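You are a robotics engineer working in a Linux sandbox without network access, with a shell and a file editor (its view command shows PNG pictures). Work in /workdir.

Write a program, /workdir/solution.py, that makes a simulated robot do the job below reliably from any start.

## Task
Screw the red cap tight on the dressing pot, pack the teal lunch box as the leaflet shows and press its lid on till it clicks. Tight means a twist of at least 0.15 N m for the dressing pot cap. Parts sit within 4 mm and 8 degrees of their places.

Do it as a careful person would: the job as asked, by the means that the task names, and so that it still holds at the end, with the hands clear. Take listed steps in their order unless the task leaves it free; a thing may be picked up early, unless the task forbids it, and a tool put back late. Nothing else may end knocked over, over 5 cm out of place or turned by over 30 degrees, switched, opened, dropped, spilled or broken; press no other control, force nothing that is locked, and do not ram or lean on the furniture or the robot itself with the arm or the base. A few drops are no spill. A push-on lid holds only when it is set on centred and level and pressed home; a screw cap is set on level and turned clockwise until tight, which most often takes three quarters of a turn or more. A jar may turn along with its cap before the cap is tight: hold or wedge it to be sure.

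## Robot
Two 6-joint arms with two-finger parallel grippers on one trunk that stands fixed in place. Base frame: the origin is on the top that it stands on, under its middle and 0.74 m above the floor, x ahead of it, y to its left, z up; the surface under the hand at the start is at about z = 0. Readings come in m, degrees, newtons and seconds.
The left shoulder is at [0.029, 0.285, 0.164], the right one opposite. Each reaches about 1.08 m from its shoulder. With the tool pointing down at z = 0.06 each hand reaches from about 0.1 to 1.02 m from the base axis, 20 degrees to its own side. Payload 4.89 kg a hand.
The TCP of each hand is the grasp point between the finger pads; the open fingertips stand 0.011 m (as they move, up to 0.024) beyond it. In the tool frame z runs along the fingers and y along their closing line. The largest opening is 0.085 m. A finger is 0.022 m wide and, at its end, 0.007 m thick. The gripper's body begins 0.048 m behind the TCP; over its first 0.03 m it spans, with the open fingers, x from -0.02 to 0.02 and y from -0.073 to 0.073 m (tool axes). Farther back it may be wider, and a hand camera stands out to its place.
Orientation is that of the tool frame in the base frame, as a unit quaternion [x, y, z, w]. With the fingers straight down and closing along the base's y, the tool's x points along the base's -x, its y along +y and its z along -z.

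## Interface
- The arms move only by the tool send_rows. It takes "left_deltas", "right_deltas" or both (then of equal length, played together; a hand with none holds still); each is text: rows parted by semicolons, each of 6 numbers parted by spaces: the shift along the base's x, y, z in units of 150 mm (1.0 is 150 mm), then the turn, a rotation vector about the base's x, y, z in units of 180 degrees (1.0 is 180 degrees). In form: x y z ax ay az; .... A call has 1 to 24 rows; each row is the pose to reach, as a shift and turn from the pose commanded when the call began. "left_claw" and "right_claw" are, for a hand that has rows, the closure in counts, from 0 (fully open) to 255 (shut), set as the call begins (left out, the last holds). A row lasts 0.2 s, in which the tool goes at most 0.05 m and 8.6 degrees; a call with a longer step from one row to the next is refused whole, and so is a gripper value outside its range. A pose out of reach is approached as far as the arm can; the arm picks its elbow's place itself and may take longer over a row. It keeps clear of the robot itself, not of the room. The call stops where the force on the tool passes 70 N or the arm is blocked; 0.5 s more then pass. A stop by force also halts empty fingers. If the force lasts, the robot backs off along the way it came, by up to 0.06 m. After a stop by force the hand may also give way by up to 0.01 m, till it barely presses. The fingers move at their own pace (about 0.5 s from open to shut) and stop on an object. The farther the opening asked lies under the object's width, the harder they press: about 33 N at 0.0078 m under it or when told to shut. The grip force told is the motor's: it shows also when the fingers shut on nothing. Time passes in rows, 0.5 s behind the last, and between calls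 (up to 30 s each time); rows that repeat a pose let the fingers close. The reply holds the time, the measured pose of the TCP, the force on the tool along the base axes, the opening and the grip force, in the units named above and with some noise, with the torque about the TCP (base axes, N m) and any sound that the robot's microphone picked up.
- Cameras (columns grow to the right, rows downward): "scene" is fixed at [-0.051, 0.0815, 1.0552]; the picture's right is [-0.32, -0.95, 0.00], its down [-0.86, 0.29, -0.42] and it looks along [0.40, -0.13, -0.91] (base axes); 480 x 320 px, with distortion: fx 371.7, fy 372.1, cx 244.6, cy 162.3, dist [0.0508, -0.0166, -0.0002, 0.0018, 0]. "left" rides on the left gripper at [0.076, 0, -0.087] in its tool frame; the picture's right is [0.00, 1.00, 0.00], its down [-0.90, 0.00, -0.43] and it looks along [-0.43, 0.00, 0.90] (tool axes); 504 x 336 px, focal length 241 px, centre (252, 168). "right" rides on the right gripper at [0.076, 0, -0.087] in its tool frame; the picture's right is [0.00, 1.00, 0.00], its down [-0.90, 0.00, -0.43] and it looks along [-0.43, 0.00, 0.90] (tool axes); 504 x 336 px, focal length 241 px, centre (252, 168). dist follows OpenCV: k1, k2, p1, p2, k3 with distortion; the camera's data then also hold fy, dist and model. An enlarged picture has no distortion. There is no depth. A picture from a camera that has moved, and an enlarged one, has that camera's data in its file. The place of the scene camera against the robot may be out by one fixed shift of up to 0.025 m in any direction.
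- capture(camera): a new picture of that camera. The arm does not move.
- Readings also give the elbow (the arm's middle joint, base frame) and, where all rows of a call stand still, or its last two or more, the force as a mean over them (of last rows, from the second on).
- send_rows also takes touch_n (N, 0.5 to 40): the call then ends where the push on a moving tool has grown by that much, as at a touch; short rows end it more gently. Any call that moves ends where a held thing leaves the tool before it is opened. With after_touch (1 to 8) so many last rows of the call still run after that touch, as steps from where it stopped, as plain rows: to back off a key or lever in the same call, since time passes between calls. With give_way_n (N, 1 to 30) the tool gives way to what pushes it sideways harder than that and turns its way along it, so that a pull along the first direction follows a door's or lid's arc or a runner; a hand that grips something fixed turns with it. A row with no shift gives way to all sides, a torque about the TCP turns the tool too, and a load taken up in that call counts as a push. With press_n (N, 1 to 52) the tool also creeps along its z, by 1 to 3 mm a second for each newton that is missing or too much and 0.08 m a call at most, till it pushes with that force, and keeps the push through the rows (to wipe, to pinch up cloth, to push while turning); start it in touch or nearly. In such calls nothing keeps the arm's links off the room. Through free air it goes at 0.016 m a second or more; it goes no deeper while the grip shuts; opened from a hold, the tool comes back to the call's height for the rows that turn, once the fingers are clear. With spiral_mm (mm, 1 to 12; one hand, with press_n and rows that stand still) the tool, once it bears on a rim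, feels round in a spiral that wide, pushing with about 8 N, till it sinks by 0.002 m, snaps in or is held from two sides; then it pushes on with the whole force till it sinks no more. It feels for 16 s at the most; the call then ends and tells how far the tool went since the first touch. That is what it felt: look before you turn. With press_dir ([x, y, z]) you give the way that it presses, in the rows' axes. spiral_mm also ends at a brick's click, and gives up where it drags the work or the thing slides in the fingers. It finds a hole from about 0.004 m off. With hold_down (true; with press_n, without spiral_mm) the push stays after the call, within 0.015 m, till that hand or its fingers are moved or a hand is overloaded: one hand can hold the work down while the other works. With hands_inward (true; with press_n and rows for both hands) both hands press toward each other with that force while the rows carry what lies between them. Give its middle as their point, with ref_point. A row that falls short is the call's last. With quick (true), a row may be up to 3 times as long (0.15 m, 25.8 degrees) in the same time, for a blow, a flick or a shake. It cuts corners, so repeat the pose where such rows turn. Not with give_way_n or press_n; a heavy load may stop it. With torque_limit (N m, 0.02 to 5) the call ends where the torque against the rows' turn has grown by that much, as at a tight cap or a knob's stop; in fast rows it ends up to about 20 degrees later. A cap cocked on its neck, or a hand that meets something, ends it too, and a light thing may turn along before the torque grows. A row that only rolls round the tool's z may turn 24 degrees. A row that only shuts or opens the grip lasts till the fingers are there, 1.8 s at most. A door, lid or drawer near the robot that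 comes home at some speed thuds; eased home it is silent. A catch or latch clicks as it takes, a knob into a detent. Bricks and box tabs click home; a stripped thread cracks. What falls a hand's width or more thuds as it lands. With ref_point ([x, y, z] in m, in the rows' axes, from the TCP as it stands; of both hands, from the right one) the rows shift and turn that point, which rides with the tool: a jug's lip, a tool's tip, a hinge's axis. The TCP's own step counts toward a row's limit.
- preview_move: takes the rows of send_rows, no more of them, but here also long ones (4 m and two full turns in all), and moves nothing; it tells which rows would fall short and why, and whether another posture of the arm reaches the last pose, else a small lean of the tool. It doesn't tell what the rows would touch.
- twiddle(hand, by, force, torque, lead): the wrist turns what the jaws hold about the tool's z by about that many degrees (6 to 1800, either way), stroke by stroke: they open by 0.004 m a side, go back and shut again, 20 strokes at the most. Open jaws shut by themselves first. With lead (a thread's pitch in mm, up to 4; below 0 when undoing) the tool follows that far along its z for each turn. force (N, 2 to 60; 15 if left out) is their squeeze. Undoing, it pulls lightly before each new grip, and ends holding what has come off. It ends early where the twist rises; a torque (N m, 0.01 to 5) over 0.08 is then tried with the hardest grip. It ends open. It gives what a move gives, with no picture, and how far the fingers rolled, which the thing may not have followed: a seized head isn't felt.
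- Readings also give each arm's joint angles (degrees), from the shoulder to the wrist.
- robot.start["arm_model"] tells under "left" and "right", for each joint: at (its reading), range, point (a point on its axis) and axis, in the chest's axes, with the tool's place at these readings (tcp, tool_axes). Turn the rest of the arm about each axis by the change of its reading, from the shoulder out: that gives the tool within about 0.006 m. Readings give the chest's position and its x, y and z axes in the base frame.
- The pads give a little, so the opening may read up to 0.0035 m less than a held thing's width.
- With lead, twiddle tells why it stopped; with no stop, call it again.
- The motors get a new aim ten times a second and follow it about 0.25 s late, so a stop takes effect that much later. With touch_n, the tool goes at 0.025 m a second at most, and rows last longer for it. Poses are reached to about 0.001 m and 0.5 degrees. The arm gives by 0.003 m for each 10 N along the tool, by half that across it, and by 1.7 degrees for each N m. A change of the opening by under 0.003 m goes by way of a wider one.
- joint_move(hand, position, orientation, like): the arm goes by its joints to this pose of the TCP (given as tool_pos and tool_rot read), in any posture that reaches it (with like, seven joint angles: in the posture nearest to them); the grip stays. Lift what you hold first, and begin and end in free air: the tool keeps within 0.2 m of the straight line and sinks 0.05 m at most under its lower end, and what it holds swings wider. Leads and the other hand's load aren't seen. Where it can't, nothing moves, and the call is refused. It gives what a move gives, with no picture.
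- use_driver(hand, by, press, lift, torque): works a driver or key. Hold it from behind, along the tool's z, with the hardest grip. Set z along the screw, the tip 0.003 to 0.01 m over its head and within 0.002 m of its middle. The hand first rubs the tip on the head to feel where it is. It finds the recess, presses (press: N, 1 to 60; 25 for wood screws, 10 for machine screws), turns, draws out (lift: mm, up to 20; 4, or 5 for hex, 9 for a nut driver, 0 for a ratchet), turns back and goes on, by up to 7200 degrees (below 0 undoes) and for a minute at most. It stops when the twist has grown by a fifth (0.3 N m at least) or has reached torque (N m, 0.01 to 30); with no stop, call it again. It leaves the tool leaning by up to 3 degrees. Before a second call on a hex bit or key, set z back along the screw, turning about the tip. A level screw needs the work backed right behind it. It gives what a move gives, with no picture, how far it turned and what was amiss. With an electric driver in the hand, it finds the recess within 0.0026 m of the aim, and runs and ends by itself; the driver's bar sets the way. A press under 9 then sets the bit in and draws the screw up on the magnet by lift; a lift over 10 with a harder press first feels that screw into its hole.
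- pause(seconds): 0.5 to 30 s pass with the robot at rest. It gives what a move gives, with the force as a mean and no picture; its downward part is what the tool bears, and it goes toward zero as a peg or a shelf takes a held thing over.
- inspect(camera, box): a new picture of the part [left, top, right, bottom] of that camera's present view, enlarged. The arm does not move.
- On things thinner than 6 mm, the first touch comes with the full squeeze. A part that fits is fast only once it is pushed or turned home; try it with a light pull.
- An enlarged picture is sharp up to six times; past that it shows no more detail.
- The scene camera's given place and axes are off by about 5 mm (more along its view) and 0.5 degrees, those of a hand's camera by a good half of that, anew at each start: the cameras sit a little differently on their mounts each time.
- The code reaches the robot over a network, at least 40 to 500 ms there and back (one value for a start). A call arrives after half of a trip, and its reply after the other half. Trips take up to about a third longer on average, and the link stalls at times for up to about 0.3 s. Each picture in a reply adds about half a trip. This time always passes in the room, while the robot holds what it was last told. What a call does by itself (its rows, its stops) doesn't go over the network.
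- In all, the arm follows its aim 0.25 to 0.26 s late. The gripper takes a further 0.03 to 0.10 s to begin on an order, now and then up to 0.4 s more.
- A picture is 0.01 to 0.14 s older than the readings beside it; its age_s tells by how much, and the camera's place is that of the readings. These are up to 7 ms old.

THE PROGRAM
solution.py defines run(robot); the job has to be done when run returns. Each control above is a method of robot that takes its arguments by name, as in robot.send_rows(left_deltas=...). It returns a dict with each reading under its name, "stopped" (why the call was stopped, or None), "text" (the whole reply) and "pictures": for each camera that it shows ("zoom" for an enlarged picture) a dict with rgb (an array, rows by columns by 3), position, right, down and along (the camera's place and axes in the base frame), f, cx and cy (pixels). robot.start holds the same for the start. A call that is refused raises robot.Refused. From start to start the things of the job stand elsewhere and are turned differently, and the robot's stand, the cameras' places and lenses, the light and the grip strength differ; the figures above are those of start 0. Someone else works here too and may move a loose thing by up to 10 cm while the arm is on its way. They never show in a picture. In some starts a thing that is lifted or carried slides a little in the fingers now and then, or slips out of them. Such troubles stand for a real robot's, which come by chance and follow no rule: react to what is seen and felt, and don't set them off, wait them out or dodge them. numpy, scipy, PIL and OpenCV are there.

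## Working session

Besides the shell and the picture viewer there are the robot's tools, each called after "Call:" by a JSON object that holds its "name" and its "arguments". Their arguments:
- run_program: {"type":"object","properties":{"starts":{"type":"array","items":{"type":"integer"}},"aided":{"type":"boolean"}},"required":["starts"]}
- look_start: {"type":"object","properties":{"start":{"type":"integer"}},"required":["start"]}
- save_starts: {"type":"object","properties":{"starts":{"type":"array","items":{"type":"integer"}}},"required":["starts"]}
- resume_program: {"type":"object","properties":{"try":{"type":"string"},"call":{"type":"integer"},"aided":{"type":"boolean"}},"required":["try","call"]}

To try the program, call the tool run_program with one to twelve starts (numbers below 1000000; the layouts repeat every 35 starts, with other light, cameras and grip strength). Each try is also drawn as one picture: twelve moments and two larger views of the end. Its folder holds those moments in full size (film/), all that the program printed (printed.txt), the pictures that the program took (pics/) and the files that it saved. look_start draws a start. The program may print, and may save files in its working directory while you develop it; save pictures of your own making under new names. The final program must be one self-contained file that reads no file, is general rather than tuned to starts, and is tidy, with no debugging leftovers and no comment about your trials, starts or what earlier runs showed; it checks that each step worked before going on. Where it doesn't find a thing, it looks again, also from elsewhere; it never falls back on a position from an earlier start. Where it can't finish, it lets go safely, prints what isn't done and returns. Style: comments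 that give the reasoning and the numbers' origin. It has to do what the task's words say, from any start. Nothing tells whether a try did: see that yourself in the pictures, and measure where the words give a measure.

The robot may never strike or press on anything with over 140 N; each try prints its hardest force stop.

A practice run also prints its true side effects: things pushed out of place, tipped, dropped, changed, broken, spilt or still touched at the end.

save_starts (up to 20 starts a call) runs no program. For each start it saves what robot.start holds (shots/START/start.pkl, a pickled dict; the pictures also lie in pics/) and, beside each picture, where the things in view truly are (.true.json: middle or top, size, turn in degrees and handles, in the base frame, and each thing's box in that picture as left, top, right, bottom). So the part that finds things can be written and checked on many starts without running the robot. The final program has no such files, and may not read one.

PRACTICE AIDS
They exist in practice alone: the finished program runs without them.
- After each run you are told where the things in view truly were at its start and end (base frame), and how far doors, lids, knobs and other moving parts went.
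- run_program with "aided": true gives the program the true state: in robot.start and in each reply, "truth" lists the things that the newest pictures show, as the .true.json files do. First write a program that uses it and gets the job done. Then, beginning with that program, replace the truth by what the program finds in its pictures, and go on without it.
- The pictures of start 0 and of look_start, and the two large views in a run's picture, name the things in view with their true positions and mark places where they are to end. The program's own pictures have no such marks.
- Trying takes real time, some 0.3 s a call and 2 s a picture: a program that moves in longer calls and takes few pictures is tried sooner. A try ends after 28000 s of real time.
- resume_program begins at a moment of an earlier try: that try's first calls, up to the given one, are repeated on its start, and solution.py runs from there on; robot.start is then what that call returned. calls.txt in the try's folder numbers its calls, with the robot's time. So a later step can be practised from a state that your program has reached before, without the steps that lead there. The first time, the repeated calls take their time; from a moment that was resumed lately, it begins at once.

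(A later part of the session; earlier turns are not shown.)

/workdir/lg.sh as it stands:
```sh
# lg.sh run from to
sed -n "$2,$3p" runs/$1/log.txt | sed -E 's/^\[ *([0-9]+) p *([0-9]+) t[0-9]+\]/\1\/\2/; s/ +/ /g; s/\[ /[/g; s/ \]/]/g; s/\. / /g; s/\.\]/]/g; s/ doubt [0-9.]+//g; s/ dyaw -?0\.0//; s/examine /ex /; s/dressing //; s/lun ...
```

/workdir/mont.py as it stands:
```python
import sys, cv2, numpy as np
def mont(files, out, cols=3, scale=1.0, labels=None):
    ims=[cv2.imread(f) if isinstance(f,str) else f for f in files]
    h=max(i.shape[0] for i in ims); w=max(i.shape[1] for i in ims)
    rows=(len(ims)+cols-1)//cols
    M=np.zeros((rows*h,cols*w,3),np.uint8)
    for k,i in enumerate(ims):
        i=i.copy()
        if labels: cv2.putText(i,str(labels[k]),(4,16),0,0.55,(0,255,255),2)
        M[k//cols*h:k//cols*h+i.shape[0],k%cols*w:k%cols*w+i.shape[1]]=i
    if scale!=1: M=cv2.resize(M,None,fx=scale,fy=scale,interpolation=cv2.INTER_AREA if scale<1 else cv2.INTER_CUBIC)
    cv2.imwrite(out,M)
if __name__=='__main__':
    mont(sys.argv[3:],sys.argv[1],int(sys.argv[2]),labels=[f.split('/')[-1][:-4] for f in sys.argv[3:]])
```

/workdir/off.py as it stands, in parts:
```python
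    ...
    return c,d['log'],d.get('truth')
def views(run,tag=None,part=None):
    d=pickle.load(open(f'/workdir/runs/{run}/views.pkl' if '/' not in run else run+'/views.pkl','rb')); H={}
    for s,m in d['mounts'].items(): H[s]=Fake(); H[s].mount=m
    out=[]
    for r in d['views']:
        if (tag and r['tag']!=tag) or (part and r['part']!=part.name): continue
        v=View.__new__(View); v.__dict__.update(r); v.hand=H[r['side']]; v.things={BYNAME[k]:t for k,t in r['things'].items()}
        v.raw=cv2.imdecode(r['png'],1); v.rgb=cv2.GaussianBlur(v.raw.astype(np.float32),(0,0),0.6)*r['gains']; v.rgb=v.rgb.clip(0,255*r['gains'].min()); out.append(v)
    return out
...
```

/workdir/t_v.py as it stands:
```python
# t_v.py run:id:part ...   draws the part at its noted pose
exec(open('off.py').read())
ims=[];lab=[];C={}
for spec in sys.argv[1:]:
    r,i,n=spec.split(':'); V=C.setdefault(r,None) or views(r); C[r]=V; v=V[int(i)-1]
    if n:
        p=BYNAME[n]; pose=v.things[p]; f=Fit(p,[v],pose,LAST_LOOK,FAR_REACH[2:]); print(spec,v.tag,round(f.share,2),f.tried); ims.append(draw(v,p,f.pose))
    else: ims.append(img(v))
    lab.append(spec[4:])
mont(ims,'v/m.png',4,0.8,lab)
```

Call:
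{"name": "run_program", "arguments": {"starts": [1,5,6,7,8,9,11,12,13,14], "aided": true}}

```text
start 1: the program ran to its end; ended at 1316 s after 697 calls; force stops 0; side effects: none; picture: runs/024_start1/film.png
truly, at the start (base frame, m): teal lunch box middle [0.204, 0.092, 0.033], turned -174.0 degrees; ice brick middle [0.381, 0.203, 0.012], turned -132.0 degrees; salad tub middle [0.448, 0.412, 0.028], turned -124.0 degrees; chickpea tub middle [0.299, -0.03, 0.033], turned -8.0 degrees; dressing pot middle [0.154, -0.031, 0.028], turned -141.0 degrees; lunch fork middle [0.333, 0.353, 0.02], turned -89.0 degrees; dressing pot cap middle [0.236, -0.163, 0.015], turned -105.0 degrees; lunch box lid middle [0.428, -0.242, 0.025], turned 94.0 degrees; lunch box leaflet middle [0.606, 0.1, 0.133], turned -90.0 degrees; grey lunch box board middle [0.356, -0.165, 0.004], turned -90.0 degrees; white lunch box board middle [0.357, 0.353, 0.008], turned -89.0 degrees
truly, at the end (base frame, m): teal lunch box middle [0.204, 0.092, 0.033], turned -174.0 degrees; lunch box lid middle [0.204, 0.092, 0.074], turned -174.0 degrees; grey lunch box board middle [0.356, -0.165, 0.004], turned -90.0 degrees; white lunch box board middle [0.357, 0.353, 0.008], turned -89.0 degrees; lunch box leaflet middle [0.606, 0.1, 0.133], turned -90.0 degrees
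Setback: the ice brick slipped out of the fingers.
Setback: the fingers met something on their way to the ice brick.
Setback: the ice brick has moved.
Setback: the salad tub slipped out of the fingers.
Setback: the capped dressing pot slipped out of the fingers.
Setback: the chickpea tub slipped out of the fingers.
Setback: the fork slipped out of the fingers.
Setback: the lid slipped out of the fingers.
The lunch box is packed and shut.
real 1982 cpu 168 calls 697 pics 230

start 5: the program ran to its end; ended at 1051 s after 641 calls; force stops 0; side effects: none; picture: runs/024_start5/film.png
truly, at the start (base frame, m): teal lunch box middle [0.352, 0.004, 0.033], turned 16.0 degrees; ice brick middle [0.231, 0.183, 0.016], turned -70.0 degrees; salad tub middle [0.417, 0.349, 0.028], turned 158.0 degrees; chickpea tub middle [0.109, 0.02, 0.028], turned 20.0 degrees; dressing pot middle [0.164, -0.157, 0.028], turned -27.0 degrees; lunch fork middle [0.306, 0.251, 0.02], turned -89.0 degrees; dressing pot cap middle [0.104, -0.289, 0.007], turned -158.0 degrees; lunch box lid middle [0.367, -0.249, 0.026], turned -108.0 degrees; lunch box leaflet middle [0.607, 0.012, 0.133], turned -88.0 degrees; grey lunch box board middle [0.356, -0.269, 0.004], turned -89.0 degrees; white lunch box board middle [0.33, 0.251, 0.008], turned -89.0 degrees
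truly, at the end (base frame, m): teal lunch box middle [0.351, 0.003, 0.033], turned 16.0 degrees; salad tub middle [0.324, -0.02, 0.04], turned -164.0 degrees; chickpea tub middle [0.426, -0.017, 0.032], turned 18.0 degrees; dressing pot middle [0.412, 0.032, 0.032], turned 160.0 degrees; lunch fork middle [0.336, 0.053, 0.05], turned 16.0 degrees; dressing pot cap middle [0.412, 0.032, 0.058], turned -80.0 degrees; lunch box lid middle [0.351, 0.003, 0.074], turned 16.0 degrees; lunch box leaflet middle [0.607, 0.012, 0.133], turned -88.0 degrees; grey lunch box board middle [0.356, -0.269, 0.004], turned -89.0 degrees; white lunch box board middle [0.33, 0.251, 0.008], turned -89.0 degrees
Setback: the cap slipped out of the fingers.
Setback: the ice brick slipped out of the fingers.
Setback: the salad tub slipped out of the fingers.
Setback: the capped dressing pot slipped out of the fingers.
Setback: the chickpea tub slipped out of the fingers.
Setback: the fingers met something on their way to the chickpea tub.
Setback: the fork slipped out of the fingers.
Setback: the fingers met something on their way to the fork.
Setback: the lid slipped out of the fingers.
The lunch box is packed and shut.
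real 1771 cpu 170 calls 641 pics 207

start 6: the program ran to its end; ended at 269 s after 169 calls; force stops 0; side effects: lb cap is still touched; picture: runs/024_start6/film.png
truly, at the start (base frame, m): teal lunch box middle [0.344, 0.002, 0.033], turned -87.0 degrees; ice brick middle [0.231, 0.185, 0.016], turned -69.0 degrees; salad tub middle [0.438, 0.327, 0.028], turned -172.0 degrees; chickpea tub middle [0.175, 0.03, 0.028], turned 32.0 degrees; dressing pot middle [0.211, -0.279, 0.033], turned 143.0 degrees; lunch fork middle [0.332, 0.269, 0.02], turned -85.0 degrees; dressing pot cap middle [0.242, -0.37, 0.015], turned 158.0 degrees; lunch box lid middle [0.418, -0.342, 0.026], turned 83.0 degrees; lunch box leaflet middle [0.606, 0.0, 0.133], turned -90.0 degrees; white lunch box board middle [0.356, 0.271, 0.008], turned -85.0 degrees
truly, at the end (base frame, m): teal lunch box middle [0.344, 0.002, 0.033], turned -87.0 degrees; ice brick middle [0.231, 0.185, 0.016], turned -69.0 degrees; salad tub middle [0.438, 0.327, 0.028], turned -172.0 degrees; chickpea tub middle [0.175, 0.03, 0.028], turned 32.0 degrees; dressing pot middle [0.278, -0.2, 0.07], turned 102.0 degrees; lunch fork middle [0.332, 0.269, 0.02], turned -85.0 degrees; dressing pot cap middle [0.279, -0.2, 0.1], turned 29.0 degrees; lunch box lid middle [0.418, -0.342, 0.026], turned 83.0 degrees; grey lunch box board middle [0.356, -0.265, 0.004], turned -90.0 degrees; white lunch box board middle [0.356, 0.271, 0.008], turned -85.0 degrees; lunch box leaflet middle [0.606, 0.0, 0.133], turned -90.0 degrees
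Setback: the pot is not under the cap.
Setback: there is no free place for the cap.
Setback: there is no free place for the cap.
Setback: there is no free place for the cap.
Setback: there is no free place for the cap.
GAVE UP cap_pot
Setback: there is no free place for the cap.
Setback: there is no free place for the cap.
Setback: there is no free place for the cap.
Setback: there is no free place for the cap.
Setback: there is no free place for the cap.
GAVE UP recover
Not done: screw the cap tight, pack the ice brick, pack the salad tub, pack the capped dressing pot, pack the chickpea tub, pack the fork, check the packing, press the lid on.
real 503 cpu 57 calls 169 pics 74

start 7: the program ran to its end; ended at 460 s after 251 calls; force stops 0; side effects: lb cap is still touched; picture: runs/024_start7/film.png
truly, at the start (base frame, m): teal lunch box middle [0.28, -0.067, 0.033], turned -87.0 degrees; ice brick middle [0.11, 0.086, 0.014], turned 172.0 degrees; salad tub middle [0.396, 0.216, 0.027], turned -69.0 degrees; chickpea tub middle [0.208, -0.495, 0.032], turned 111.0 degrees; dressing pot middle [0.244, -0.287, 0.036], turned 41.0 degrees; dressing pot cap middle [0.036, -0.19, 0.007], turned 29.0 degrees; lunch box lid middle [0.404, -0.331, 0.026], turned 82.0 degrees; lunch box leaflet middle [0.609, -0.062, 0.133], turned -90.0 degrees; grey lunch box board middle [0.356, -0.365, 0.004], turned -90.0 degrees
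truly, at the end (base frame, m): teal lunch box middle [0.28, -0.067, 0.033], turned -87.0 degrees; ice brick middle [0.11, 0.086, 0.014], turned 172.0 degrees; salad tub middle [0.396, 0.216, 0.027], turned -69.0 degrees; chickpea tub middle [0.208, -0.495, 0.032], turned 111.0 degrees; dressing pot middle [0.245, -0.288, 0.036], turned 54.0 degrees; lunch fork middle [0.233, 0.168, 0.02], turned -91.0 degrees; dressing pot cap middle [0.456, 0.035, 0.253], turned -168.0 degrees; lunch box lid middle [0.404, -0.331, 0.026], turned 82.0 degrees; lunch box leaflet middle [0.609, -0.062, 0.133], turned -90.0 degrees; white lunch box board middle [0.257, 0.167, 0.008], turned -91.0 degrees
Setback: the cap slipped out of the fingers.
Setback: the fingers shut to 0 mm instead of 42 mm.
Setback: there is no free place for the cap.
Setback: there is no free place for the cap.
Setback: there is no free place for the cap.
GAVE UP cap_pot
Setback: there is no free place for the cap.
Setback: there is no free place for the cap.
Setback: there is no free place for the cap.
Setback: there is no free place for the cap.
Setback: there is no free place for the cap.
GAVE UP recover
Not done: screw the cap tight, pack the ice brick, pack the salad tub, pack the capped dressing pot, pack the chickpea tub, pack the fork, check the packing, press the lid on.
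real 865 cpu 71 calls 251 pics 84

start 8: the program ran to its end; ended at 2420 s after 1517 calls; force stops 0; side effects: none; picture: runs/024_start8/film.png
truly, at the start (base frame, m): teal lunch box middle [0.217, 0.039, 0.033], turned -179.0 degrees; ice brick middle [0.216, 0.336, 0.015], turned 110.0 degrees; salad tub middle [0.456, 0.34, 0.028], turned -169.0 degrees; chickpea tub middle [0.401, -0.044, 0.028], turned 50.0 degrees; dressing pot middle [0.115, -0.083, 0.028], turned 13.0 degrees; lunch fork middle [0.332, 0.25, 0.02], turned -90.0 degrees; dressing pot cap middle [0.204, -0.293, 0.012], turned 11.0 degrees; lunch box lid middle [0.388, -0.302, 0.026], turned -92.0 degrees; lunch box leaflet middle [0.6, -0.04, 0.133], turned -89.0 degrees; grey lunch box board middle [0.348, -0.301, 0.004], turned -92.0 degrees; white lunch box board middle [0.356, 0.25, 0.008], turned -90.0 degrees
truly, at the end (base frame, m): teal lunch box middle [0.217, 0.033, 0.033], turned 179.0 degrees; ice brick middle [0.247, 0.054, 0.02], turned 161.0 degrees; salad tub middle [0.173, -0.154, 0.024], turned 30.0 degrees; chickpea tub middle [0.153, 0.075, 0.032], turned 178.0 degrees; dressing pot middle [0.15, 0.023, 0.032], turned 135.0 degrees; lunch fork middle [0.216, -0.017, 0.05], turned 179.0 degrees; dressing pot cap middle [0.15, 0.023, 0.058], turned 133.0 degrees; lunch box lid middle [0.339, -0.304, 0.026], turned 0.0 degrees; grey lunch box board middle [0.348, -0.301, 0.004], turned -92.0 degrees; lunch box leaflet middle [0.6, -0.04, 0.133], turned -89.0 degrees
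Setback: the ice brick slipped out of the fingers.
Setback: no hand can take the ice brick where it lies.
Setback: no hand can take the ice brick where it lies.
Setback: no hand can take the ice brick where it lies.
Setback: no hand can take the ice brick where it lies.
GAVE UP pack ice brick
Setback: the salad tub slipped out of the fingers.
Setback: the salad tub does not go into its cell.
Setback: the salad tub does not go into its cell.
Setback: the salad tub does not go into its cell.
Setback: the salad tub does not go into its cell.
GAVE UP pack salad tub
Setback: the capped dressing pot slipped out of the fingers.
Setback: the chickpea tub slipped out of the fingers.
Setback: the fork slipped out of the fingers.
Setback: the salad tub does not go into its cell.
Setback: the salad tub does not go into its cell.
Setback: the salad tub does not go into its cell.
Setback: the salad tub does not go into its cell.
Setback: the salad tub does not go into its cell.
GAVE UP check_packing
Setback: the lid slipped out of the fingers.
Setback: the salad tub does not go into its cell.
Setback: the salad tub does not lie in the fingers as it should.
Setback: the left hand did not get through: it fell short.
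Setback: the left hand did not get through: it fell short.
GAVE UP close_box
Setback: the left hand did not get through: it fell short.
Setback: the left hand did not get through: it fell short.
Setback: the left hand did not get through: it fell short.
Setback: the left hand did not get through: it fell short.
Setback: the left hand did not get through: it fell short.
GAVE UP recover
The lunch box is packed and shut.
real 4141 cpu 336 calls 1517 pics 488

start 9: the program ran to its end; ended at 1285 s after 796 calls; force stops 0; side effects: none; picture: runs/024_start9/film.png
truly, at the start (base frame, m): teal lunch box middle [0.215, -0.08, 0.033], turned -107.0 degrees; ice brick middle [0.314, 0.118, 0.016], turned -24.0 degrees; salad tub middle [0.356, 0.24, 0.028], turned 176.0 degrees; chickpea tub middle [0.418, -0.109, 0.028], turned -179.0 degrees; dressing pot middle [0.457, -0.228, 0.033], turned -51.0 degrees; lunch fork middle [0.242, 0.194, 0.02], turned -102.0 degrees; dressing pot cap middle [0.103, -0.27, 0.007], turned -104.0 degrees; lunch box lid middle [0.412, -0.466, 0.026], turned 82.0 degrees; lunch box leaflet middle [0.605, -0.048, 0.133], turned -91.0 degrees; grey lunch box board middle [0.355, -0.36, 0.004], turned -92.0 degrees
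truly, at the end (base frame, m): teal lunch box middle [0.213, -0.081, 0.033], turned -105.0 degrees; salad tub middle [0.208, -0.045, 0.04], turned 76.0 degrees; chickpea tub middle [0.158, -0.135, 0.032], turned 75.0 degrees; dressing pot middle [0.207, -0.148, 0.032], turned -142.0 degrees; lunch fork middle [0.262, -0.092, 0.05], turned -104.0 degrees; dressing pot cap middle [0.207, -0.148, 0.058], turned -18.0 degrees; lunch box lid middle [0.213, -0.081, 0.074], turned -105.0 degrees; white lunch box board middle [0.265, 0.189, 0.008], turned -102.0 degrees; lunch box leaflet middle [0.605, -0.048, 0.133], turned -91.0 degrees; grey lunch box board middle [0.355, -0.36, 0.004], turned -92.0 degrees
Setback: the fingers met something on their way to the cap.
Setback: the fingers met something on their way to the cap.
Setback: the ice brick slipped out of the fingers.
Setback: the salad tub slipped out of the fingers.
Setback: the capped dressing pot slipped out of the fingers.
Setback: the chickpea tub slipped out of the fingers.
Setback: the fork slipped out of the fingers.
Setback: no hand can take the chickpea tub where it lies.
Setback: the lid slipped out of the fingers.
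The lunch box is packed and shut.
real 2110 cpu 231 calls 796 pics 256

start 11: the program ran to its end; ended at 2116 s after 1341 calls; force stops 0; side effects: none; picture: runs/024_start11/film.png
truly, at the start (base frame, m): teal lunch box middle [0.378, -0.007, 0.033], turned 59.0 degrees; ice brick middle [0.113, 0.185, 0.012], turned -125.0 degrees; salad tub middle [0.418, 0.302, 0.028], turned 19.0 degrees; chickpea tub middle [0.129, -0.257, 0.028], turned 119.0 degrees; dressing pot middle [0.259, -0.431, 0.021], turned -2.0 degrees; lunch fork middle [0.273, 0.266, 0.02], turned -96.0 degrees; dressing pot cap middle [0.223, -0.158, 0.012], turned -167.0 degrees; lunch box lid middle [0.396, -0.265, 0.026], turned -90.0 degrees; lunch box leaflet middle [0.62, -0.022, 0.133], turned -90.0 degrees; white lunch box board middle [0.297, 0.263, 0.008], turned -96.0 degrees; grey lunch box board middle [0.356, -0.265, 0.004], turned -90.0 degrees
truly, at the end (base frame, m): teal lunch box middle [0.303, 0.02, 0.033], turned 87.0 degrees; salad tub middle [0.317, -0.012, 0.04], turned 87.0 degrees; chickpea tub middle [0.179, -0.14, 0.028], turned -29.0 degrees; dressing pot middle [0.3, 0.08, 0.052], turned 57.0 degrees; lunch fork middle [0.252, 0.023, 0.05], turned 88.0 degrees; dressing pot cap middle [0.325, 0.079, 0.06], turned -82.0 degrees; lunch box lid middle [0.36, -0.28, 0.026], turned 0.0 degrees; white lunch box board middle [0.298, 0.264, 0.008], turned -96.0 degrees; grey lunch box board middle [0.356, -0.265, 0.004], turned -90.0 degrees; lunch box leaflet middle [0.62, -0.022, 0.133], turned -90.0 degrees
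Setback: the fingers met something on their way to the ice brick.
Setback: the ice brick slipped out of the fingers.
Setback: the salad tub slipped out of the fingers.
Setback: the capped dressing pot slipped out of the fingers.
Setback: no hand can take the capped dressing pot where it lies.
Setback: no hand can take the capped dressing pot where it lies.
Setback: no hand can take the capped dressing pot where it lies.
Setback: the fingers met something on their way to the capped dressing pot.
GAVE UP pack capped dressing pot
Setback: the chickpea tub slipped out of the fingers.
Setback: the chickpea tub does not go into its cell.
Setback: the chickpea tub does not go into its cell.
Setback: the chickpea tub does not go into its cell.
Setback: the chickpea tub does not go into its cell.
GAVE UP pack chickpea tub
Setback: the fork slipped out of the fingers.
Setback: the fork does not sit in its place.
Setback: no hand can take the capped dressing pot where it lies.
Setback: the fingers met something on their way to the capped dressing pot.
Setback: no hand can take the capped dressing pot where it lies.
Setback: no hand can take the capped dressing pot where it lies.
Setback: no hand can take the capped dressing pot where it lies.
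GAVE UP check_packing
Setback: the lid slipped out of the fingers.
Setback: no hand can take the capped dressing pot where it lies.
Setback: no hand can take the capped dressing pot where it lies.
Setback: no hand can take the capped dressing pot where it lies.
Setback: no hand can take the capped dressing pot where it lies.
GAVE UP close_box
The lunch box is packed and shut.
real 3525 cpu 450 calls 1341 pics 455

start 12: the program ran to its end; ended at 3709 s after 1801 calls; force stops 0; side effects: none; picture: runs/024_start12/film.png
truly, at the start (base frame, m): teal lunch box middle [0.384, -0.048, 0.033], turned 98.0 degrees; ice brick middle [0.229, 0.176, 0.016], turned 179.0 degrees; salad tub middle [0.406, 0.171, 0.028], turned 83.0 degrees; chickpea tub middle [0.191, -0.021, 0.028], turned -133.0 degrees; dressing pot middle [0.358, -0.477, 0.028], turned -178.0 degrees; lunch fork middle [0.325, 0.205, 0.02], turned -95.0 degrees; dressing pot cap middle [0.231, -0.361, 0.015], turned -67.0 degrees; lunch box lid middle [0.396, -0.315, 0.026], turned -90.0 degrees; lunch box leaflet middle [0.62, -0.053, 0.133], turned -89.0 degrees; grey lunch box board middle [0.356, -0.315, 0.004], turned -90.0 degrees; white lunch box board middle [0.349, 0.203, 0.008], turned -95.0 degrees
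truly, at the end (base frame, m): teal lunch box middle [0.337, -0.101, 0.033], turned 138.0 degrees; salad tub middle [0.369, -0.11, 0.04], turned 137.0 degrees; chickpea tub middle [0.315, -0.025, 0.032], turned -43.0 degrees; dressing pot middle [0.28, -0.064, 0.032], turned 126.0 degrees; lunch fork middle [0.286, -0.127, 0.038], turned 137.0 degrees; dressing pot cap middle [0.28, -0.064, 0.058], turned 119.0 degrees; lunch box lid middle [0.44, -0.559, 0.022], turned 90.0 degrees; white lunch box board middle [0.349, 0.203, 0.008], turned -95.0 degrees; grey lunch box board middle [0.359, -0.338, 0.004], turned -90.0 degrees; lunch box leaflet middle [0.62, -0.053, 0.133], turned -89.0 degrees
Setback: the pictures of the box do not agree.
Setback: the ice brick slipped out of the fingers.
Setback: the salad tub slipped out of the fingers.
Setback: the salad tub is nowhere to be seen.
Setback: the capped dressing pot slipped out of the fingers.
Setback: the fingers met something on their way to the capped dressing pot.
Setback: the fingers met something on their way to the capped dressing pot.
Setback: the fingers met something on their way to the capped dressing pot.
Setback: the fingers met something on their way to the capped dressing pot.
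GAVE UP pack capped dressing pot
Setback: the chickpea tub slipped out of the fingers.
Setback: the chickpea tub does not go into its cell.
Setback: the chickpea tub does not go into its cell.
Setback: the chickpea tub does not go into its cell.
Setback: the chickpea tub does not go into its cell.
GAVE UP pack chickpea tub
Setback: the fork slipped out of the fingers.
Setback: the fork does not sit in its place.
Setback: the fork does not sit in its place.
Setback: the fork does not sit in its place.
Setback: the fork does not sit in its place.
GAVE UP pack fork
Setback: the capped dressing pot does not go into its cell.
Setback: the salad tub is nowhere to be seen.
Setback: the fork does not sit in its place.
Setback: the fork does not sit in its place.
Setback: the fork does not sit in its place.
GAVE UP check_packing
Setback: the lid slipped out of the fingers.
Setback: the fork does not sit in its place.
Setback: the lid does not click.
Setback: the fork does not sit in its place.
Setback: the fork does not sit in its place.
GAVE UP close_box
The lunch box is packed and shut.
real 5715 cpu 604 calls 1801 pics 694

start 13: the program ran to its end; ended at 1653 s after 818 calls; force stops 0; side effects: none; picture: runs/024_start13/film.png
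truly, at the start (base frame, m): teal lunch box middle [0.345, 0.026, 0.033], turned -88.0 degrees; ice brick middle [0.346, 0.2, 0.016], turned 6.0 degrees; salad tub middle [0.367, 0.335, 0.028], turned -60.0 degrees; chickpea tub middle [0.231, -0.273, 0.036], turned 1.0 degrees; dressing pot middle [0.176, -0.029, 0.028], turned -154.0 degrees; lunch fork middle [0.255, 0.282, 0.02], turned -94.0 degrees; dressing pot cap middle [0.254, -0.39, 0.014], turned -178.0 degrees; lunch box lid middle [0.396, -0.265, 0.026], turned -90.0 degrees; lunch box leaflet middle [0.605, -0.059, 0.133], turned -89.0 degrees; grey lunch box board middle [0.356, -0.265, 0.004], turned -90.0 degrees; white lunch box board middle [0.278, 0.28, 0.008], turned -94.0 degrees
truly, at the end (base frame, m): teal lunch box middle [0.35, 0.027, 0.033], turned -87.0 degrees; salad tub middle [0.334, 0.058, 0.04], turned -87.0 degrees; chickpea tub middle [0.312, -0.042, 0.032], turned 93.0 degrees; dressing pot middle [0.364, -0.039, 0.032], turned -1.0 degrees; lunch fork middle [0.4, 0.028, 0.05], turned -87.0 degrees; dressing pot cap middle [0.364, -0.039, 0.058], turned -81.0 degrees; lunch box lid middle [0.35, 0.027, 0.074], turned 93.0 degrees; lunch box leaflet middle [0.606, -0.059, 0.133], turned -89.0 degrees; grey lunch box board middle [0.356, -0.265, 0.004], turned -90.0 degrees; white lunch box board middle [0.278, 0.28, 0.008], turned -94.0 degrees
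Setback: the cap slipped out of the fingers.
Setback: the ice brick slipped out of the fingers.
Setback: the ice brick slipped out of the fingers.
Setback: the salad tub slipped out of the fingers.
Setback: the capped dressing pot slipped out of the fingers.
Setback: the chickpea tub slipped out of the fingers.
Setback: the chickpea tub has moved.
Setback: the chickpea tub slipped out of the fingers.
Setback: no camera can get a view of the place.
Setback: the fork slipped out of the fingers.
Setback: the fork does not sit in its place.
Setback: the lid slipped out of the fingers.
The lunch box is packed and shut.
real 2528 cpu 271 calls 818 pics 268

start 14: the program ran to its end; ended at 1078 s after 606 calls; force stops 0; side effects: none; picture: runs/024_start14/film.png
truly, at the start (base frame, m): teal lunch box middle [0.374, 0.11, 0.033], turned -73.0 degrees; ice brick middle [0.05, 0.212, 0.008], turned -55.0 degrees; salad tub middle [0.464, 0.432, 0.028], turned 135.0 degrees; chickpea tub middle [0.204, 0.064, 0.028], turned -56.0 degrees; dressing pot middle [0.157, -0.089, 0.028], turned 175.0 degrees; lunch fork middle [0.33, 0.366, 0.02], turned -84.0 degrees; dressing pot cap middle [0.169, -0.253, 0.007], turned 25.0 degrees; lunch box lid middle [0.404, -0.222, 0.026], turned -178.0 degrees; white lunch box board middle [0.354, 0.368, 0.008], turned -84.0 degrees; lunch box leaflet middle [0.618, 0.111, 0.133], turned -89.0 degrees; grey lunch box board middle [0.356, -0.165, 0.004], turned -90.0 degrees
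truly, at the end (base frame, m): teal lunch box middle [0.376, 0.113, 0.033], turned -73.0 degrees; salad tub middle [0.353, 0.14, 0.04], turned -74.0 degrees; chickpea tub middle [0.356, 0.039, 0.032], turned -74.0 degrees; dressing pot middle [0.406, 0.053, 0.032], turned 167.0 degrees; lunch fork middle [0.426, 0.128, 0.05], turned -74.0 degrees; dressing pot cap middle [0.406, 0.053, 0.058], turned -36.0 degrees; lunch box lid middle [0.376, 0.113, 0.074], turned 106.0 degrees; grey lunch box board middle [0.356, -0.165, 0.004], turned -90.0 degrees; lunch box leaflet middle [0.618, 0.111, 0.133], turned -88.0 degrees; white lunch box board middle [0.354, 0.368, 0.008], turned -84.0 degrees
Setback: the ice brick slipped out of the fingers.
Setback: the salad tub slipped out of the fingers.
Setback: the capped dressing pot slipped out of the fingers.
Setback: the chickpea tub slipped out of the fingers.
Setback: the fork slipped out of the fingers.
Setback: the lid slipped out of the fingers.
The lunch box is packed and shut.
real 1727 cpu 145 calls 606 pics 186
```

```bash
cd /workdir; sh lg.sh 024_start6 18 34 150 | grep -v "^1[0-9]*/7[1-9] \(set_aside\|in hand\|PRINT\)" | head -14; echo; sh lg.sh 024_start7 14 44 150 | grep -v "pick grip"| head -27
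```

```text
97/52 release pot 0
105/56 ex pot at [280 -201 36] err [1 -0 0] tilt 0.0/0 sh [0.84 0.79] n [151 176]
105/56 stand_pot right (np.int64(110), 160)
105/56 relocate cap
105/56 pick cap right cost -5.9 lean 30 open 0.068 tool yaw -124 goal [0.18 -0.14 0]
116/57 feel False off [-0.5 -1 0.6] [0 -0 0.2] last fit cap at [242 -370 15] err [-0.2 -0.4 -0] tilt 0.0/0 sh [0.99] n [120]
118/57 pick grip 0.0439 34.0
121/58 in hand cap at [179 -139 96] err [-0.3 -0.3 0.8] tilt 0.1/0 moved [-0.3 -0.4 -1.1] [-0 -0 -0] sh [0.99] [93]
129/58 feel True off [0.8 0.2 12.9] [-0 -0 -0.3]
129/58 release cap 0
137/62 ex cap at [181 -140 7] err [0.3 -0.3 0] tilt 0.0/0 sh [0.99 0.97] n [110 106]
137/62 pick cap right cost -4.6 lean 0 open 0.068 tool yaw -123 goal [0.28 -0.201 0.008]
145/63 feel False off [0.2 0 -0.4] [-0.3 -0 0.2] last fit cap at [181 -140 7] err [-0 -0 -0] tilt 0.0/0 sh [0.92] n [120]
147/63 pick grip 0.0438 34.2

87/50 pick cap right cost -4.4 lean 15 open 0.068 tool yaw 123 goal [0.34 -0.545 0]
99/51 feel False off [-0.1 0.7 -0.6] [-0.1 -0.1 -0.2] last fit cap at [34 -189 7] err [-1.7 1.2 -0] tilt 0.0/0 sh [1] n [120]
104/52 in hand cap at [340 -545 93] err [0.5 -1.2 -1.3] tilt 0.3/1 moved [-0.4 0.1 0.8] [-0.1 -0.3 -0] sh [0.88] [90]
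106/52 feel True off [-1.3 0.8 11.2] [-0.1 0.2 0.1]
106/52 release cap 0
114/56 ex cap at [339 -544 7] err [0.5 -0.9 -0] tilt 0.0/0 sh [0.88 1] n [120 120]
114/56 pick cap right cost -4.6 lean 0 open 0.068 tool yaw 119 goal [0.244 -0.288 0.008]
126/57 feel False off [0.3 0.6 -0.7] [0 -0.2 0.1] last fit cap at [339 -543 7] err [-0.2 0.3 -0] tilt 0.0/0 sh [0.93] n [120]
129/57 DROP cap [342 28 106]
131/57 PRINT Setback: the cap slipped out of the fingers.
138/61 ex cap at [292 -421 15] err [0.4 -0.7 0] tilt 0.0/180 sh [1 0.96] n [108 120]
144/65 ex pot at [245 -287 36] err [0.6 -0.3 0] tilt 0.0/0 sh [0.78 0.62] n [143 171]
144/65 stand_pot right (np.int64(300), 100)
144/65 relocate cap
144/65 pick cap right cost -8.0 lean 15 open 0.052 tool yaw 22 goal [0.42 -0.545 0]
151/66 feel False off [-0.8 -0.5 1] [0 -0.3 -0.5] last fit cap at [293 -419 15] err [0.8 0.6 -0] tilt 0.0/180 sh [0.99] n [120]
155/67 in hand cap at [419 -545 97] err [-1.1 1.4 -0] tilt 1.3/179 moved [-0.8 0.2 -0.7] [-0.1 -2.1 -0] sh [0.9] [89]
163/67 feel True off [0.1 -0.1 12.5] [-0.1 -0 0.2]
163/67 release cap 0
171/71 ex cap at [420 -545 7] err [-1.1 1.4 0] tilt 0.0/180 sh [1 1] n [120 115]
171/71 pick cap right cost -7.4 lean 0 open 0.058 tool yaw -7 goal [0.245 -0.287 0.008]
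178/72 feel False off [1 0.6 -0.2] [-0.1 0 -0.2] last fit cap at [421 -545 7] err [0.3 0.6 -0] tilt 0.0/180 sh [0.99] n [120]
182/73 in hand cap at [246 -289 121] err [0.2 -0 0.9] tilt 0.6/179 moved [-0.4 0.2 -1] [-0.1 -0.3 0] sh [0.89] [87]
189/74 feel True off [0.3 -0.3 10.7] [-0 -0.1 0.2]
190/74 r {'press_n': 10, 'spiral_mm': 3} [247.2 -287.8 88.7] j6 58.8 F [-1.5, 1.5, 5.8] T [0.03, 0.02, 0.0] 0.0433 []
192/74 r {'press_n': 12} [247.1 -287.6 88.6] j6 159.6 F [-1.2, 0.7, 13.5] T [-0.03, 0.0, 0.03] 0.0433 []
197/74 r {'press_n': 12} [248.1 -287.5 81.1] j6 159.4 F [-0.5, -0.4, 11.3] T [-0.09, 0.0, -0.01] 0.0441 []
```

```bash
cd /workdir && export OMP_NUM_THREADS=1 OPENBLAS_NUM_THREADS=1; sh lg.sh 024_start6 32 38 150; for r in 9 11 1 5; do grep -h -B2 "met something" runs/024_start$r/log.txt | grep -v "PRINT\|^--" | head -4| sed -E 's/^\[ *([0-9]+) p *([0-9]+) t[0-9]+\]/\1\/\2/; s/ +/ /g; s/\[ /[/g; s/ \]/]/g; s/\. / /g; s/\.\]/]/g; s/ doubt [0-9.]+//g; s/ goal.*//' | cut -c1-165; done;  python t_v.py 024_start7:59: 024_start7:61: 024_start7:69: 024_start7:71: 024_start7:54: 024_start7:56: 024_start6:60: 024_start6:62: ; python - <<'E'
import cv2; im=cv2.imread('/workdir/v/m.png'); cv2.imwrite('/workdir/v/m.png',cv2.resize(im,None,fx=0.6,fy=0.6,interpolation=cv2.INTER_AREA))
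E
```

```text
150/64 in hand cap at [281 -200 125] err [-0 -0.1 0.9] tilt 1.0/0 moved [-0.4 -0.2 -3.8] [0 1.1 0] sh [0.89] [83]
159/65 feel False off [-1 0.5 1.1] [0 0.2 -0.2]
159/65 PRINT Setback: the pot is not under the cap.
159/65 set_aside cap
161/66 in hand cap at [279 -199 100] err [-0.3 0.5 -0.2] tilt 1.2/1 moved [-0.2 -0.2 -4] [0 -1.2 -0] sh [0.94] [83]
161/66 PRINT Setback: there is no free place for the cap.
161/66 set_aside cap
108/56 pick cap right cost -4.1 lean 45 open 0.068 tool yaw 86
117/57 feel True off [1.3 18.1 17.5] [0.3 -0 0.1] last fit cap at [104 -270 7] err [1.1 -0.1 -0] tilt 0.0/0 dyaw 0.0 sh [0.97] n [120]
137/69 pick cap right cost -6.8 lean 45 open 0.068 tool yaw 48
143/70 feel True off [13 13.6 17.8] [0.2 -0.3 -0.4] last fit cap at [104 -271 7] err [1.2 -0.5 -0] tilt 0.0/0 dyaw 0.0 sh [0.98] n [120]
295/72 pick ice brick right cost 6.0 lean 0 open 0.079 tool yaw -125
303/73 feel True off [-1.1 -0.6 4.4] [0.1 0.2 0.2] last fit ice brick at [113 184 12] err [14.5 -80.8 4] tilt 7.7/0 dyaw -7.3 sh [0.75] n [120]
534/153 pick capped dressing pot left cost -3.2 lean 30 open 0.052 tool yaw -19
541/154 feel True off [1 -2 3.4] [0.1 -0.3 0.4] last fit capped dressing pot at [411 48 52] err [0.7 -0.7 0.4] tilt 62.3/67 dyaw 0.0 sh [0.92] n [128]
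184/69 pick ice brick right cost 4.5 lean 90 open 0.024 tool yaw -159
191/70 feel True off [2.4 1.3 3.2] [0.1 -0.1 -0] last fit ice brick at [233 107 36] err [-0.3 -1.6 3.7] tilt 94.4/90 dyaw -1.2 sh [0.52] n [48]
413/135 pick chickpea tub left cost -2.0 lean 45 open 0.080 tool yaw 6
419/136 feel True off [13.7 1 10] [-0.2 0 0.1] last fit chickpea tub at [138 -29 22] err [-25.6 93.3 0.1] tilt 91.8/88 dyaw 0.8 sh [0.98] n [120]
517/168 pick fork left cost 31.1 lean 0 open 0.036 tool yaw -135
523/169 feel True off [-0.4 -0.9 12.7] [-0 -0.2 -0.2] last fit fork at [340 122 10] err [0.9 0.8 1.2] tilt 3.4/175 dyaw 0.2 sh [0.68] n [133]
```

View /workdir/v/m.png

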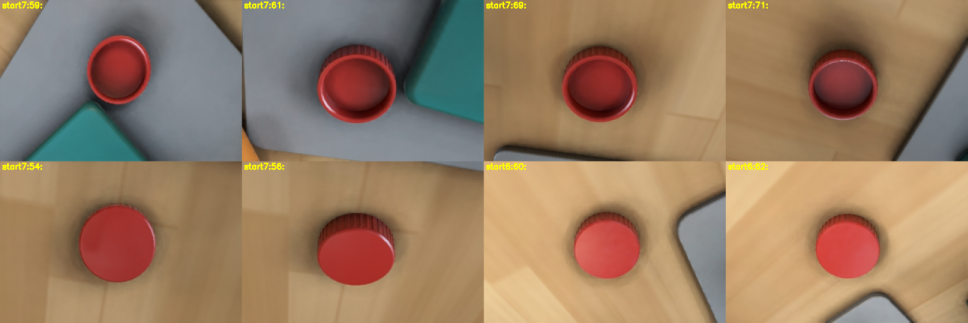

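```bash
cd /workdir && export OMP_NUM_THREADS=1 OPENBLAS_NUM_THREADS=1; sed -n '117,118p' runs/024_start9/calls.txt | cut -c1-100,400-700; echo; grep -A6 "DROP ice" runs/024_start8/log.txt | sed -E 's/^\[ *([0-9]+) p *([0-9]+) t[0-9]+\]/\1\/\2/; s/ +/ /g; s/\[ /[/g; s/ \]/]/g; s/\. / /g; s/ doubt [0-9.]+//g'| cut -c1-150 | grep -v PRINT; grep FELL runs/024_start8/log.txt | head -2 | sed 's/  */ /g' | cut -c1-420; echo; grep -v "examine\|in hand\|feel\|sight_box\|pick grip\|overview\|twist\|press_n\|torque_l" runs/024_start12/log.txt | sed -E 's/^\[ *([0-9]+) p *([0-9]+) t[0-9]+\]/\1\/\2/; s/ +/ /g; s/\[ /[/g; s/ \]/]/g; s/\. / /g; s/ doubt [0-9.]+//g; s/ mount.*//; s/ cost [-0-9.]+//; s/ goal.*//; s/dressing //'| cut -c1-120 | head -48
```

```text
117 188.2 s send_rows
118 189.6 s send_rows

195/67 DROP ice brick [-33 -50 97.]
205/71 examine lunch box at [217 34 33.] err [0.1 -0.4 0.] tilt 0.0/0 dyaw -0.1 sh [1 0.97] n [113 151]
211/75 examine ice brick at [247 54 23.] err [0.6 1.3 2.5] tilt 166.7/180 dyaw -0.9 sh [0.36 0.84] n [116 119]
217/79 examine ice brick at [247 54 20.] err [1.2 0.6 -0.1] tilt 170.0/180 dyaw 0.7 sh [0.72 0.56] n [120 117]
217/79 relocate ice brick
[1511 p488 t2415] FELL left [ 0.12 -0.186 0.082] [ 0.12 -0.186 0.113] [ 72. 24.4 0. 100.8 124.9 90.8 12.5] [ 0.067 -0.008] [0.031] ['time: 2414.9', 'left hand out of reach, approached as far as the arm can: row 2 (row 2: the arm would meet the other arm; short by 0.012 m and 0.0 degrees)', "left joints allow a turn about the tool's z of: [170.0, -60.0]"]
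[1512 p488 t2416] FELL left [ 0.12 -0.186 0.082] [ 0.119 -0.186 0.117] [ 72. 24.4 0. 100.8 124.9 90.8 12.5] [ 0.067 -0.009] [0.031] ['time: 2415.8', 'left hand out of reach, approached as far as the arm can: row 1 (row 1: the arm would meet the other arm; short by 0.017 m and 0.0 degrees)', "left joints allow a turn about the tool's z of: [170.0, -60.0]"]

19/9 PRINT Setback: the pictures of the box do not agree.
38/18 calibrate right at [384 -48 33.] err [0.2 -0.3 0.] tilt 0.0/0 dyaw 0.3 [0.91, 0.53]
48/23 calibrate left at [384 -48 33.] err [0.4 -0 0.] tilt 0.0/0 dyaw 0.2 [0.97, 0.54]
105/59 stand_pot right (np.int64(0), 160)
105/59 relocate cap
105/59 pick cap right lean 30 open 0.068 tool yaw -121
119/61 release cap 0
127/65 pick cap right lean 0 open 0.068 tool yaw 179
177/68 bring_hands_together [0.346 0.14 0.264] yaw -140 lean 90
199/70 set_aside capped pot
203/71 release capped pot 0
212/75 pick ice brick left lean 0 open 0.079 tool yaw 179
223/76 DROP ice brick [22 12 96.]
225/76 PRINT Setback: the ice brick slipped out of the fingers.
242/84 pick ice brick right lean 0 open 0.069 tool yaw 41
264/87 release ice brick [0.2 0.4 17.5]
271/89 look_into_box ice brick at [403 -78 12.] err [-0.3 -0.5 0.] tilt 0.0/0 dyaw -0.8 sh [0.68 0.67] n [75 66] misfit 
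274/89 touch_top left lean 0 high -0.3
282/93 pick salad tub left lean 0 open 0.028 tool yaw -8
295/94 DROP salad tub [40 -39 107.]
297/94 PRINT Setback: the salad tub slipped out of the fingers.
339/116 PRINT Setback: the salad tub is nowhere to be seen.
352/124 relocate salad tub
352/124 pick salad tub left lean 15 open 0.028 tool yaw 55
365/126 release salad tub 0
373/130 pick salad tub left lean 0 open 0.012 tool yaw -30
387/133 release salad tub [-0.9 -0.5 1.1]
395/135 look_into_box salad tub at [403 -77 41.] err [-0.1 0.2 1.2] tilt 0.4/0 dyaw 0.2 sh [1 1.] n [119 119] misfit [1.
402/139 pick capped pot right lean 0 open 0.068 tool yaw 177
412/140 DROP capped pot [58 21 119.]
414/140 PRINT Setback: the capped pot slipped out of the fingers.
451/161 relocate capped pot
451/161 pick capped pot left lean 60 open 0.052 tool yaw 1
459/162 PRINT Setback: the fingers met something on their way to the capped pot.
474/170 relocate capped pot
474/170 pick capped pot right lean 60 open 0.052 tool yaw 0
482/171 PRINT Setback: the fingers met something on their way to the capped pot.
503/183 relocate capped pot
503/183 pick capped pot right lean 60 open 0.052 tool yaw 1
509/184 PRINT Setback: the fingers met something on their way to the capped pot.
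523/192 relocate capped pot
523/192 pick capped pot left lean 60 open 0.052 tool yaw 1
534/193 PRINT Setback: the fingers met something on their way to the capped pot.
534/193 PRINT GAVE UP pack capped pot
542/197 pick chickpea tub right lean 0 open 0.070 tool yaw 47
556/198 DROP chickpea tub [75 49 121.]
558/198 PRINT Setback: the chickpea tub slipped out of the fingers.
573/206 pick chickpea tub left lean 0 open 0.070 tool yaw 79
```

```bash
cd /workdir && export OMP_NUM_THREADS=1 OPENBLAS_NUM_THREADS=1; cat > sh.sh <<'E'
sed -E 's/^\[ *([0-9]+) p *([0-9]+) t[0-9]+\]/\1\/\2/; s/ +/ /g; s/\[ /[/g; s/ \]/]/g; s/\. / /g; s/\.\]/]/g; s/ doubt [0-9.]+//g; s/ mount.*//; s/ cost [-0-9.]+//; s/ goal.*//; s/dressing //; s/lunch //; s/ dyaw -?0\.0//; s/examine /ex /; s/ n \[[0-9 ]*\]//; s/PRINT Setback: /! /'| cut -c1-${1:-140}
E
grep "examine lunch box" runs/024_start12/log.txt | sh sh.sh 60 | awk '{k=$5$6; if(k!=p)print; p=k}' | head -14; awk '/DROP capped/{f=1} f' runs/024_start12/log.txt | grep "capped" | sh sh.sh | sed -n 3,12p; echo;  awk '/DROP capped/{f=1} f' runs/024_start11/log.txt | grep "examine capped" | sh sh.sh | head -3; grep -A12 "DROP fork" runs/024_start12/log.txt | grep "fork" | sh sh.sh | head -4;  grep "coax" runs/024*/log.txt | sed 's/runs.024_//; s/log.txt://' | sh sh.sh 150 | head -5
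python t_v.py 024_start8:79: 024_start12:161: 024_start11:151: 024_start11:153: 024_start12:4: 024_start12:7: 024_start9:57: 024_start12:104:; python - <<'E'
import cv2; im=cv2.imread('/workdir/v/m.png'); cv2.imwrite('/workdir/v/m.png',cv2.resize(im,None,fx=0.75,fy=0.75,interpolation=cv2.INTER_AREA))
E
```

```text
234/80 ex box at [384 -49 33] err [0.3 -0.6 -0] tilt 0.0/0 d
305/98 ex box at [384 -48 33] err [-0.1 -0.4 -0] tilt 0.0/0 
652/222 ex box at [367 -50 33] err [0.9 -0.6 0] tilt 0.0/0 d
730/242 ex box at [345 -53 33] err [0.4 -0.2 0] tilt 0.0/0 d
769/255 ex box at [341 -55 33] err [0.2 -0.1 0] tilt 0.0/0 d
803/265 ex box at [335 -57 34] err [-0.5 -0.5 0.6] tilt 1.7/
920/295 ex box at [316 -67 33] err [0.7 -0.6 -0] tilt 0.0/0 
951/309 ex box at [319 -75 33] err [0.6 -0.5 -0] tilt 0.0/0 
988/327 ex box at [321 -76 33] err [1 0 0] tilt 0.0/0 dyaw -
1022/341 ex box at [324 -77 33] err [0.7 0 0] tilt 0.0/0 dya
1093/368 ex box at [326 -81 33] err [-0.2 0.1 -0] tilt 0.0/0
1199/413 ex box at [326 -80 33] err [0.3 -0.2 0] tilt 0.0/0 
1307/461 ex box at [323 -81 33] err [-0.1 -0.3 0] tilt 0.0/0
1351/478 ex box at [324 -81 33] err [0.8 -0.2 -0] tilt 0.0/0
429/148 ex capped pot at [371 10 51] err [-0.9 -2.3 -0.9] tilt 60.6/66 sh [0.54 0.4]
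435/152 ex capped pot at [371 12 52] err [-0.7 -0.5 0.1] tilt 65.1/66 sh [0.46 0.54]
451/161 ex capped pot at [371 12 52] err [-0.9 -0.3 -0.2] tilt 65.2/66 sh [0.79 0.96]
451/161 relocate capped pot
451/161 pick capped pot left lean 60 open 0.052 tool yaw 1
459/162 feel True off [0.4 1.2 7.6] [-0.1 -0.2 0.1] last fit capped pot at [370 13 53] err [-1.7 0.7 1.3] tilt 65.2/66 sh [0.89]
459/162 ! the fingers met something on their way to the capped pot.
474/170 ex capped pot at [371 12 53] err [-0.8 -0.3 0.5] tilt 65.3/66 sh [0.82 0.82]
474/170 relocate capped pot
474/170 pick capped pot right lean 60 open 0.052 tool yaw 0

492/129 ex capped pot at [410 48 51] err [0.2 -0.5 -0.6] tilt 67.6/67 sh [0.77 0.9]
506/137 ex capped pot at [410 48 52] err [0.1 -0.5 -0] tilt 66.3/67 sh [0.81 0.91]
520/145 ex capped pot at [410 48 52] err [-0.1 -0.6 0.3] tilt 67.1/67 sh [0.83 0.94]
910/291 DROP fork [54 44 92]
912/291 ! the fork slipped out of the fingers.
926/299 ex fork at [262 -77 38] err [-0.7 0.3 -0] tilt 24.4/156 dyaw -0.2 sh [0.74 0.72]
926/299 coax fork at [262 -77 38] err [-0.7 0.3 -0] tilt 24.4/156 dyaw -0.2 [0.0225 -0.0015 -0.0117]
start11/[353 p 90 t573] coax ice brick at [359 -33 19] err [0 0.4 -1] tilt 0.5/0 dyaw -0.8 [-0.001 -0.0185 0.007]
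start11/[976 p271 t1514] coax fork at [255 20 57] err [-0.3 -0.7 2.5] tilt 5.7/176 [-0.0032 -0.0002 0.0066]
start12/[926 p299 t1853] coax fork at [262 -77 38] err [-0.7 0.3 -0] tilt 24.4/156 dyaw -0.2 [0.0225 -0.0015 -0.0117]
start12/[963 p317 t1947] coax fork at [266 -86 38] err [-0 0.4 -0.1] tilt 24.3/156 [0.0227 -0.0022 -0.0117]
start12/[994 p331 t2024] coax fork at [268 -88 38] err [-0.7 0.6 -0] tilt 24.3/156 dyaw -0.4 [0.0223 -0.0013 -0.0117]bash:  6600 Killed                     python t_v.py 024_start8:79: 024_start12:161: 024_start11:151: 024_start11:153: 024_start12:4: 024_start12:7: 024_start9:57: 024_start12:104:
```

View /workdir/v/m.png

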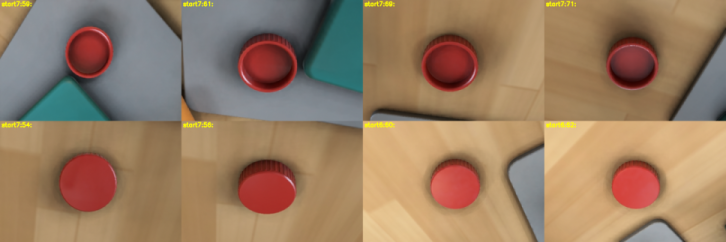

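```bash
cd /workdir && export OMP_NUM_THREADS=1 OPENBLAS_NUM_THREADS=1; sed -i "s/def views(run,tag=None,part=None):/def views(run,tag=None,part=None,ids=None):/; s/        if (tag and r\['tag'\]!=tag)/        if (ids and r['id']+1 not in ids) or (tag and r['tag']!=tag)/" off.py; sed -i "s/V=C.setdefault(r,None) or views(r); C\[r\]=V; v=V\[int(i)-1\]/v,=views(r,ids=[int(i)])/; s/4,0.8,lab/4,0.62,lab/" t_v.py; python t_v.py 024_start8:79: 024_start12:161: 024_start11:135: 024_start11:137: 024_start12:4: 024_start12:7: 024_start9:57: 024_start12:104:
```

```text
(no output)
```

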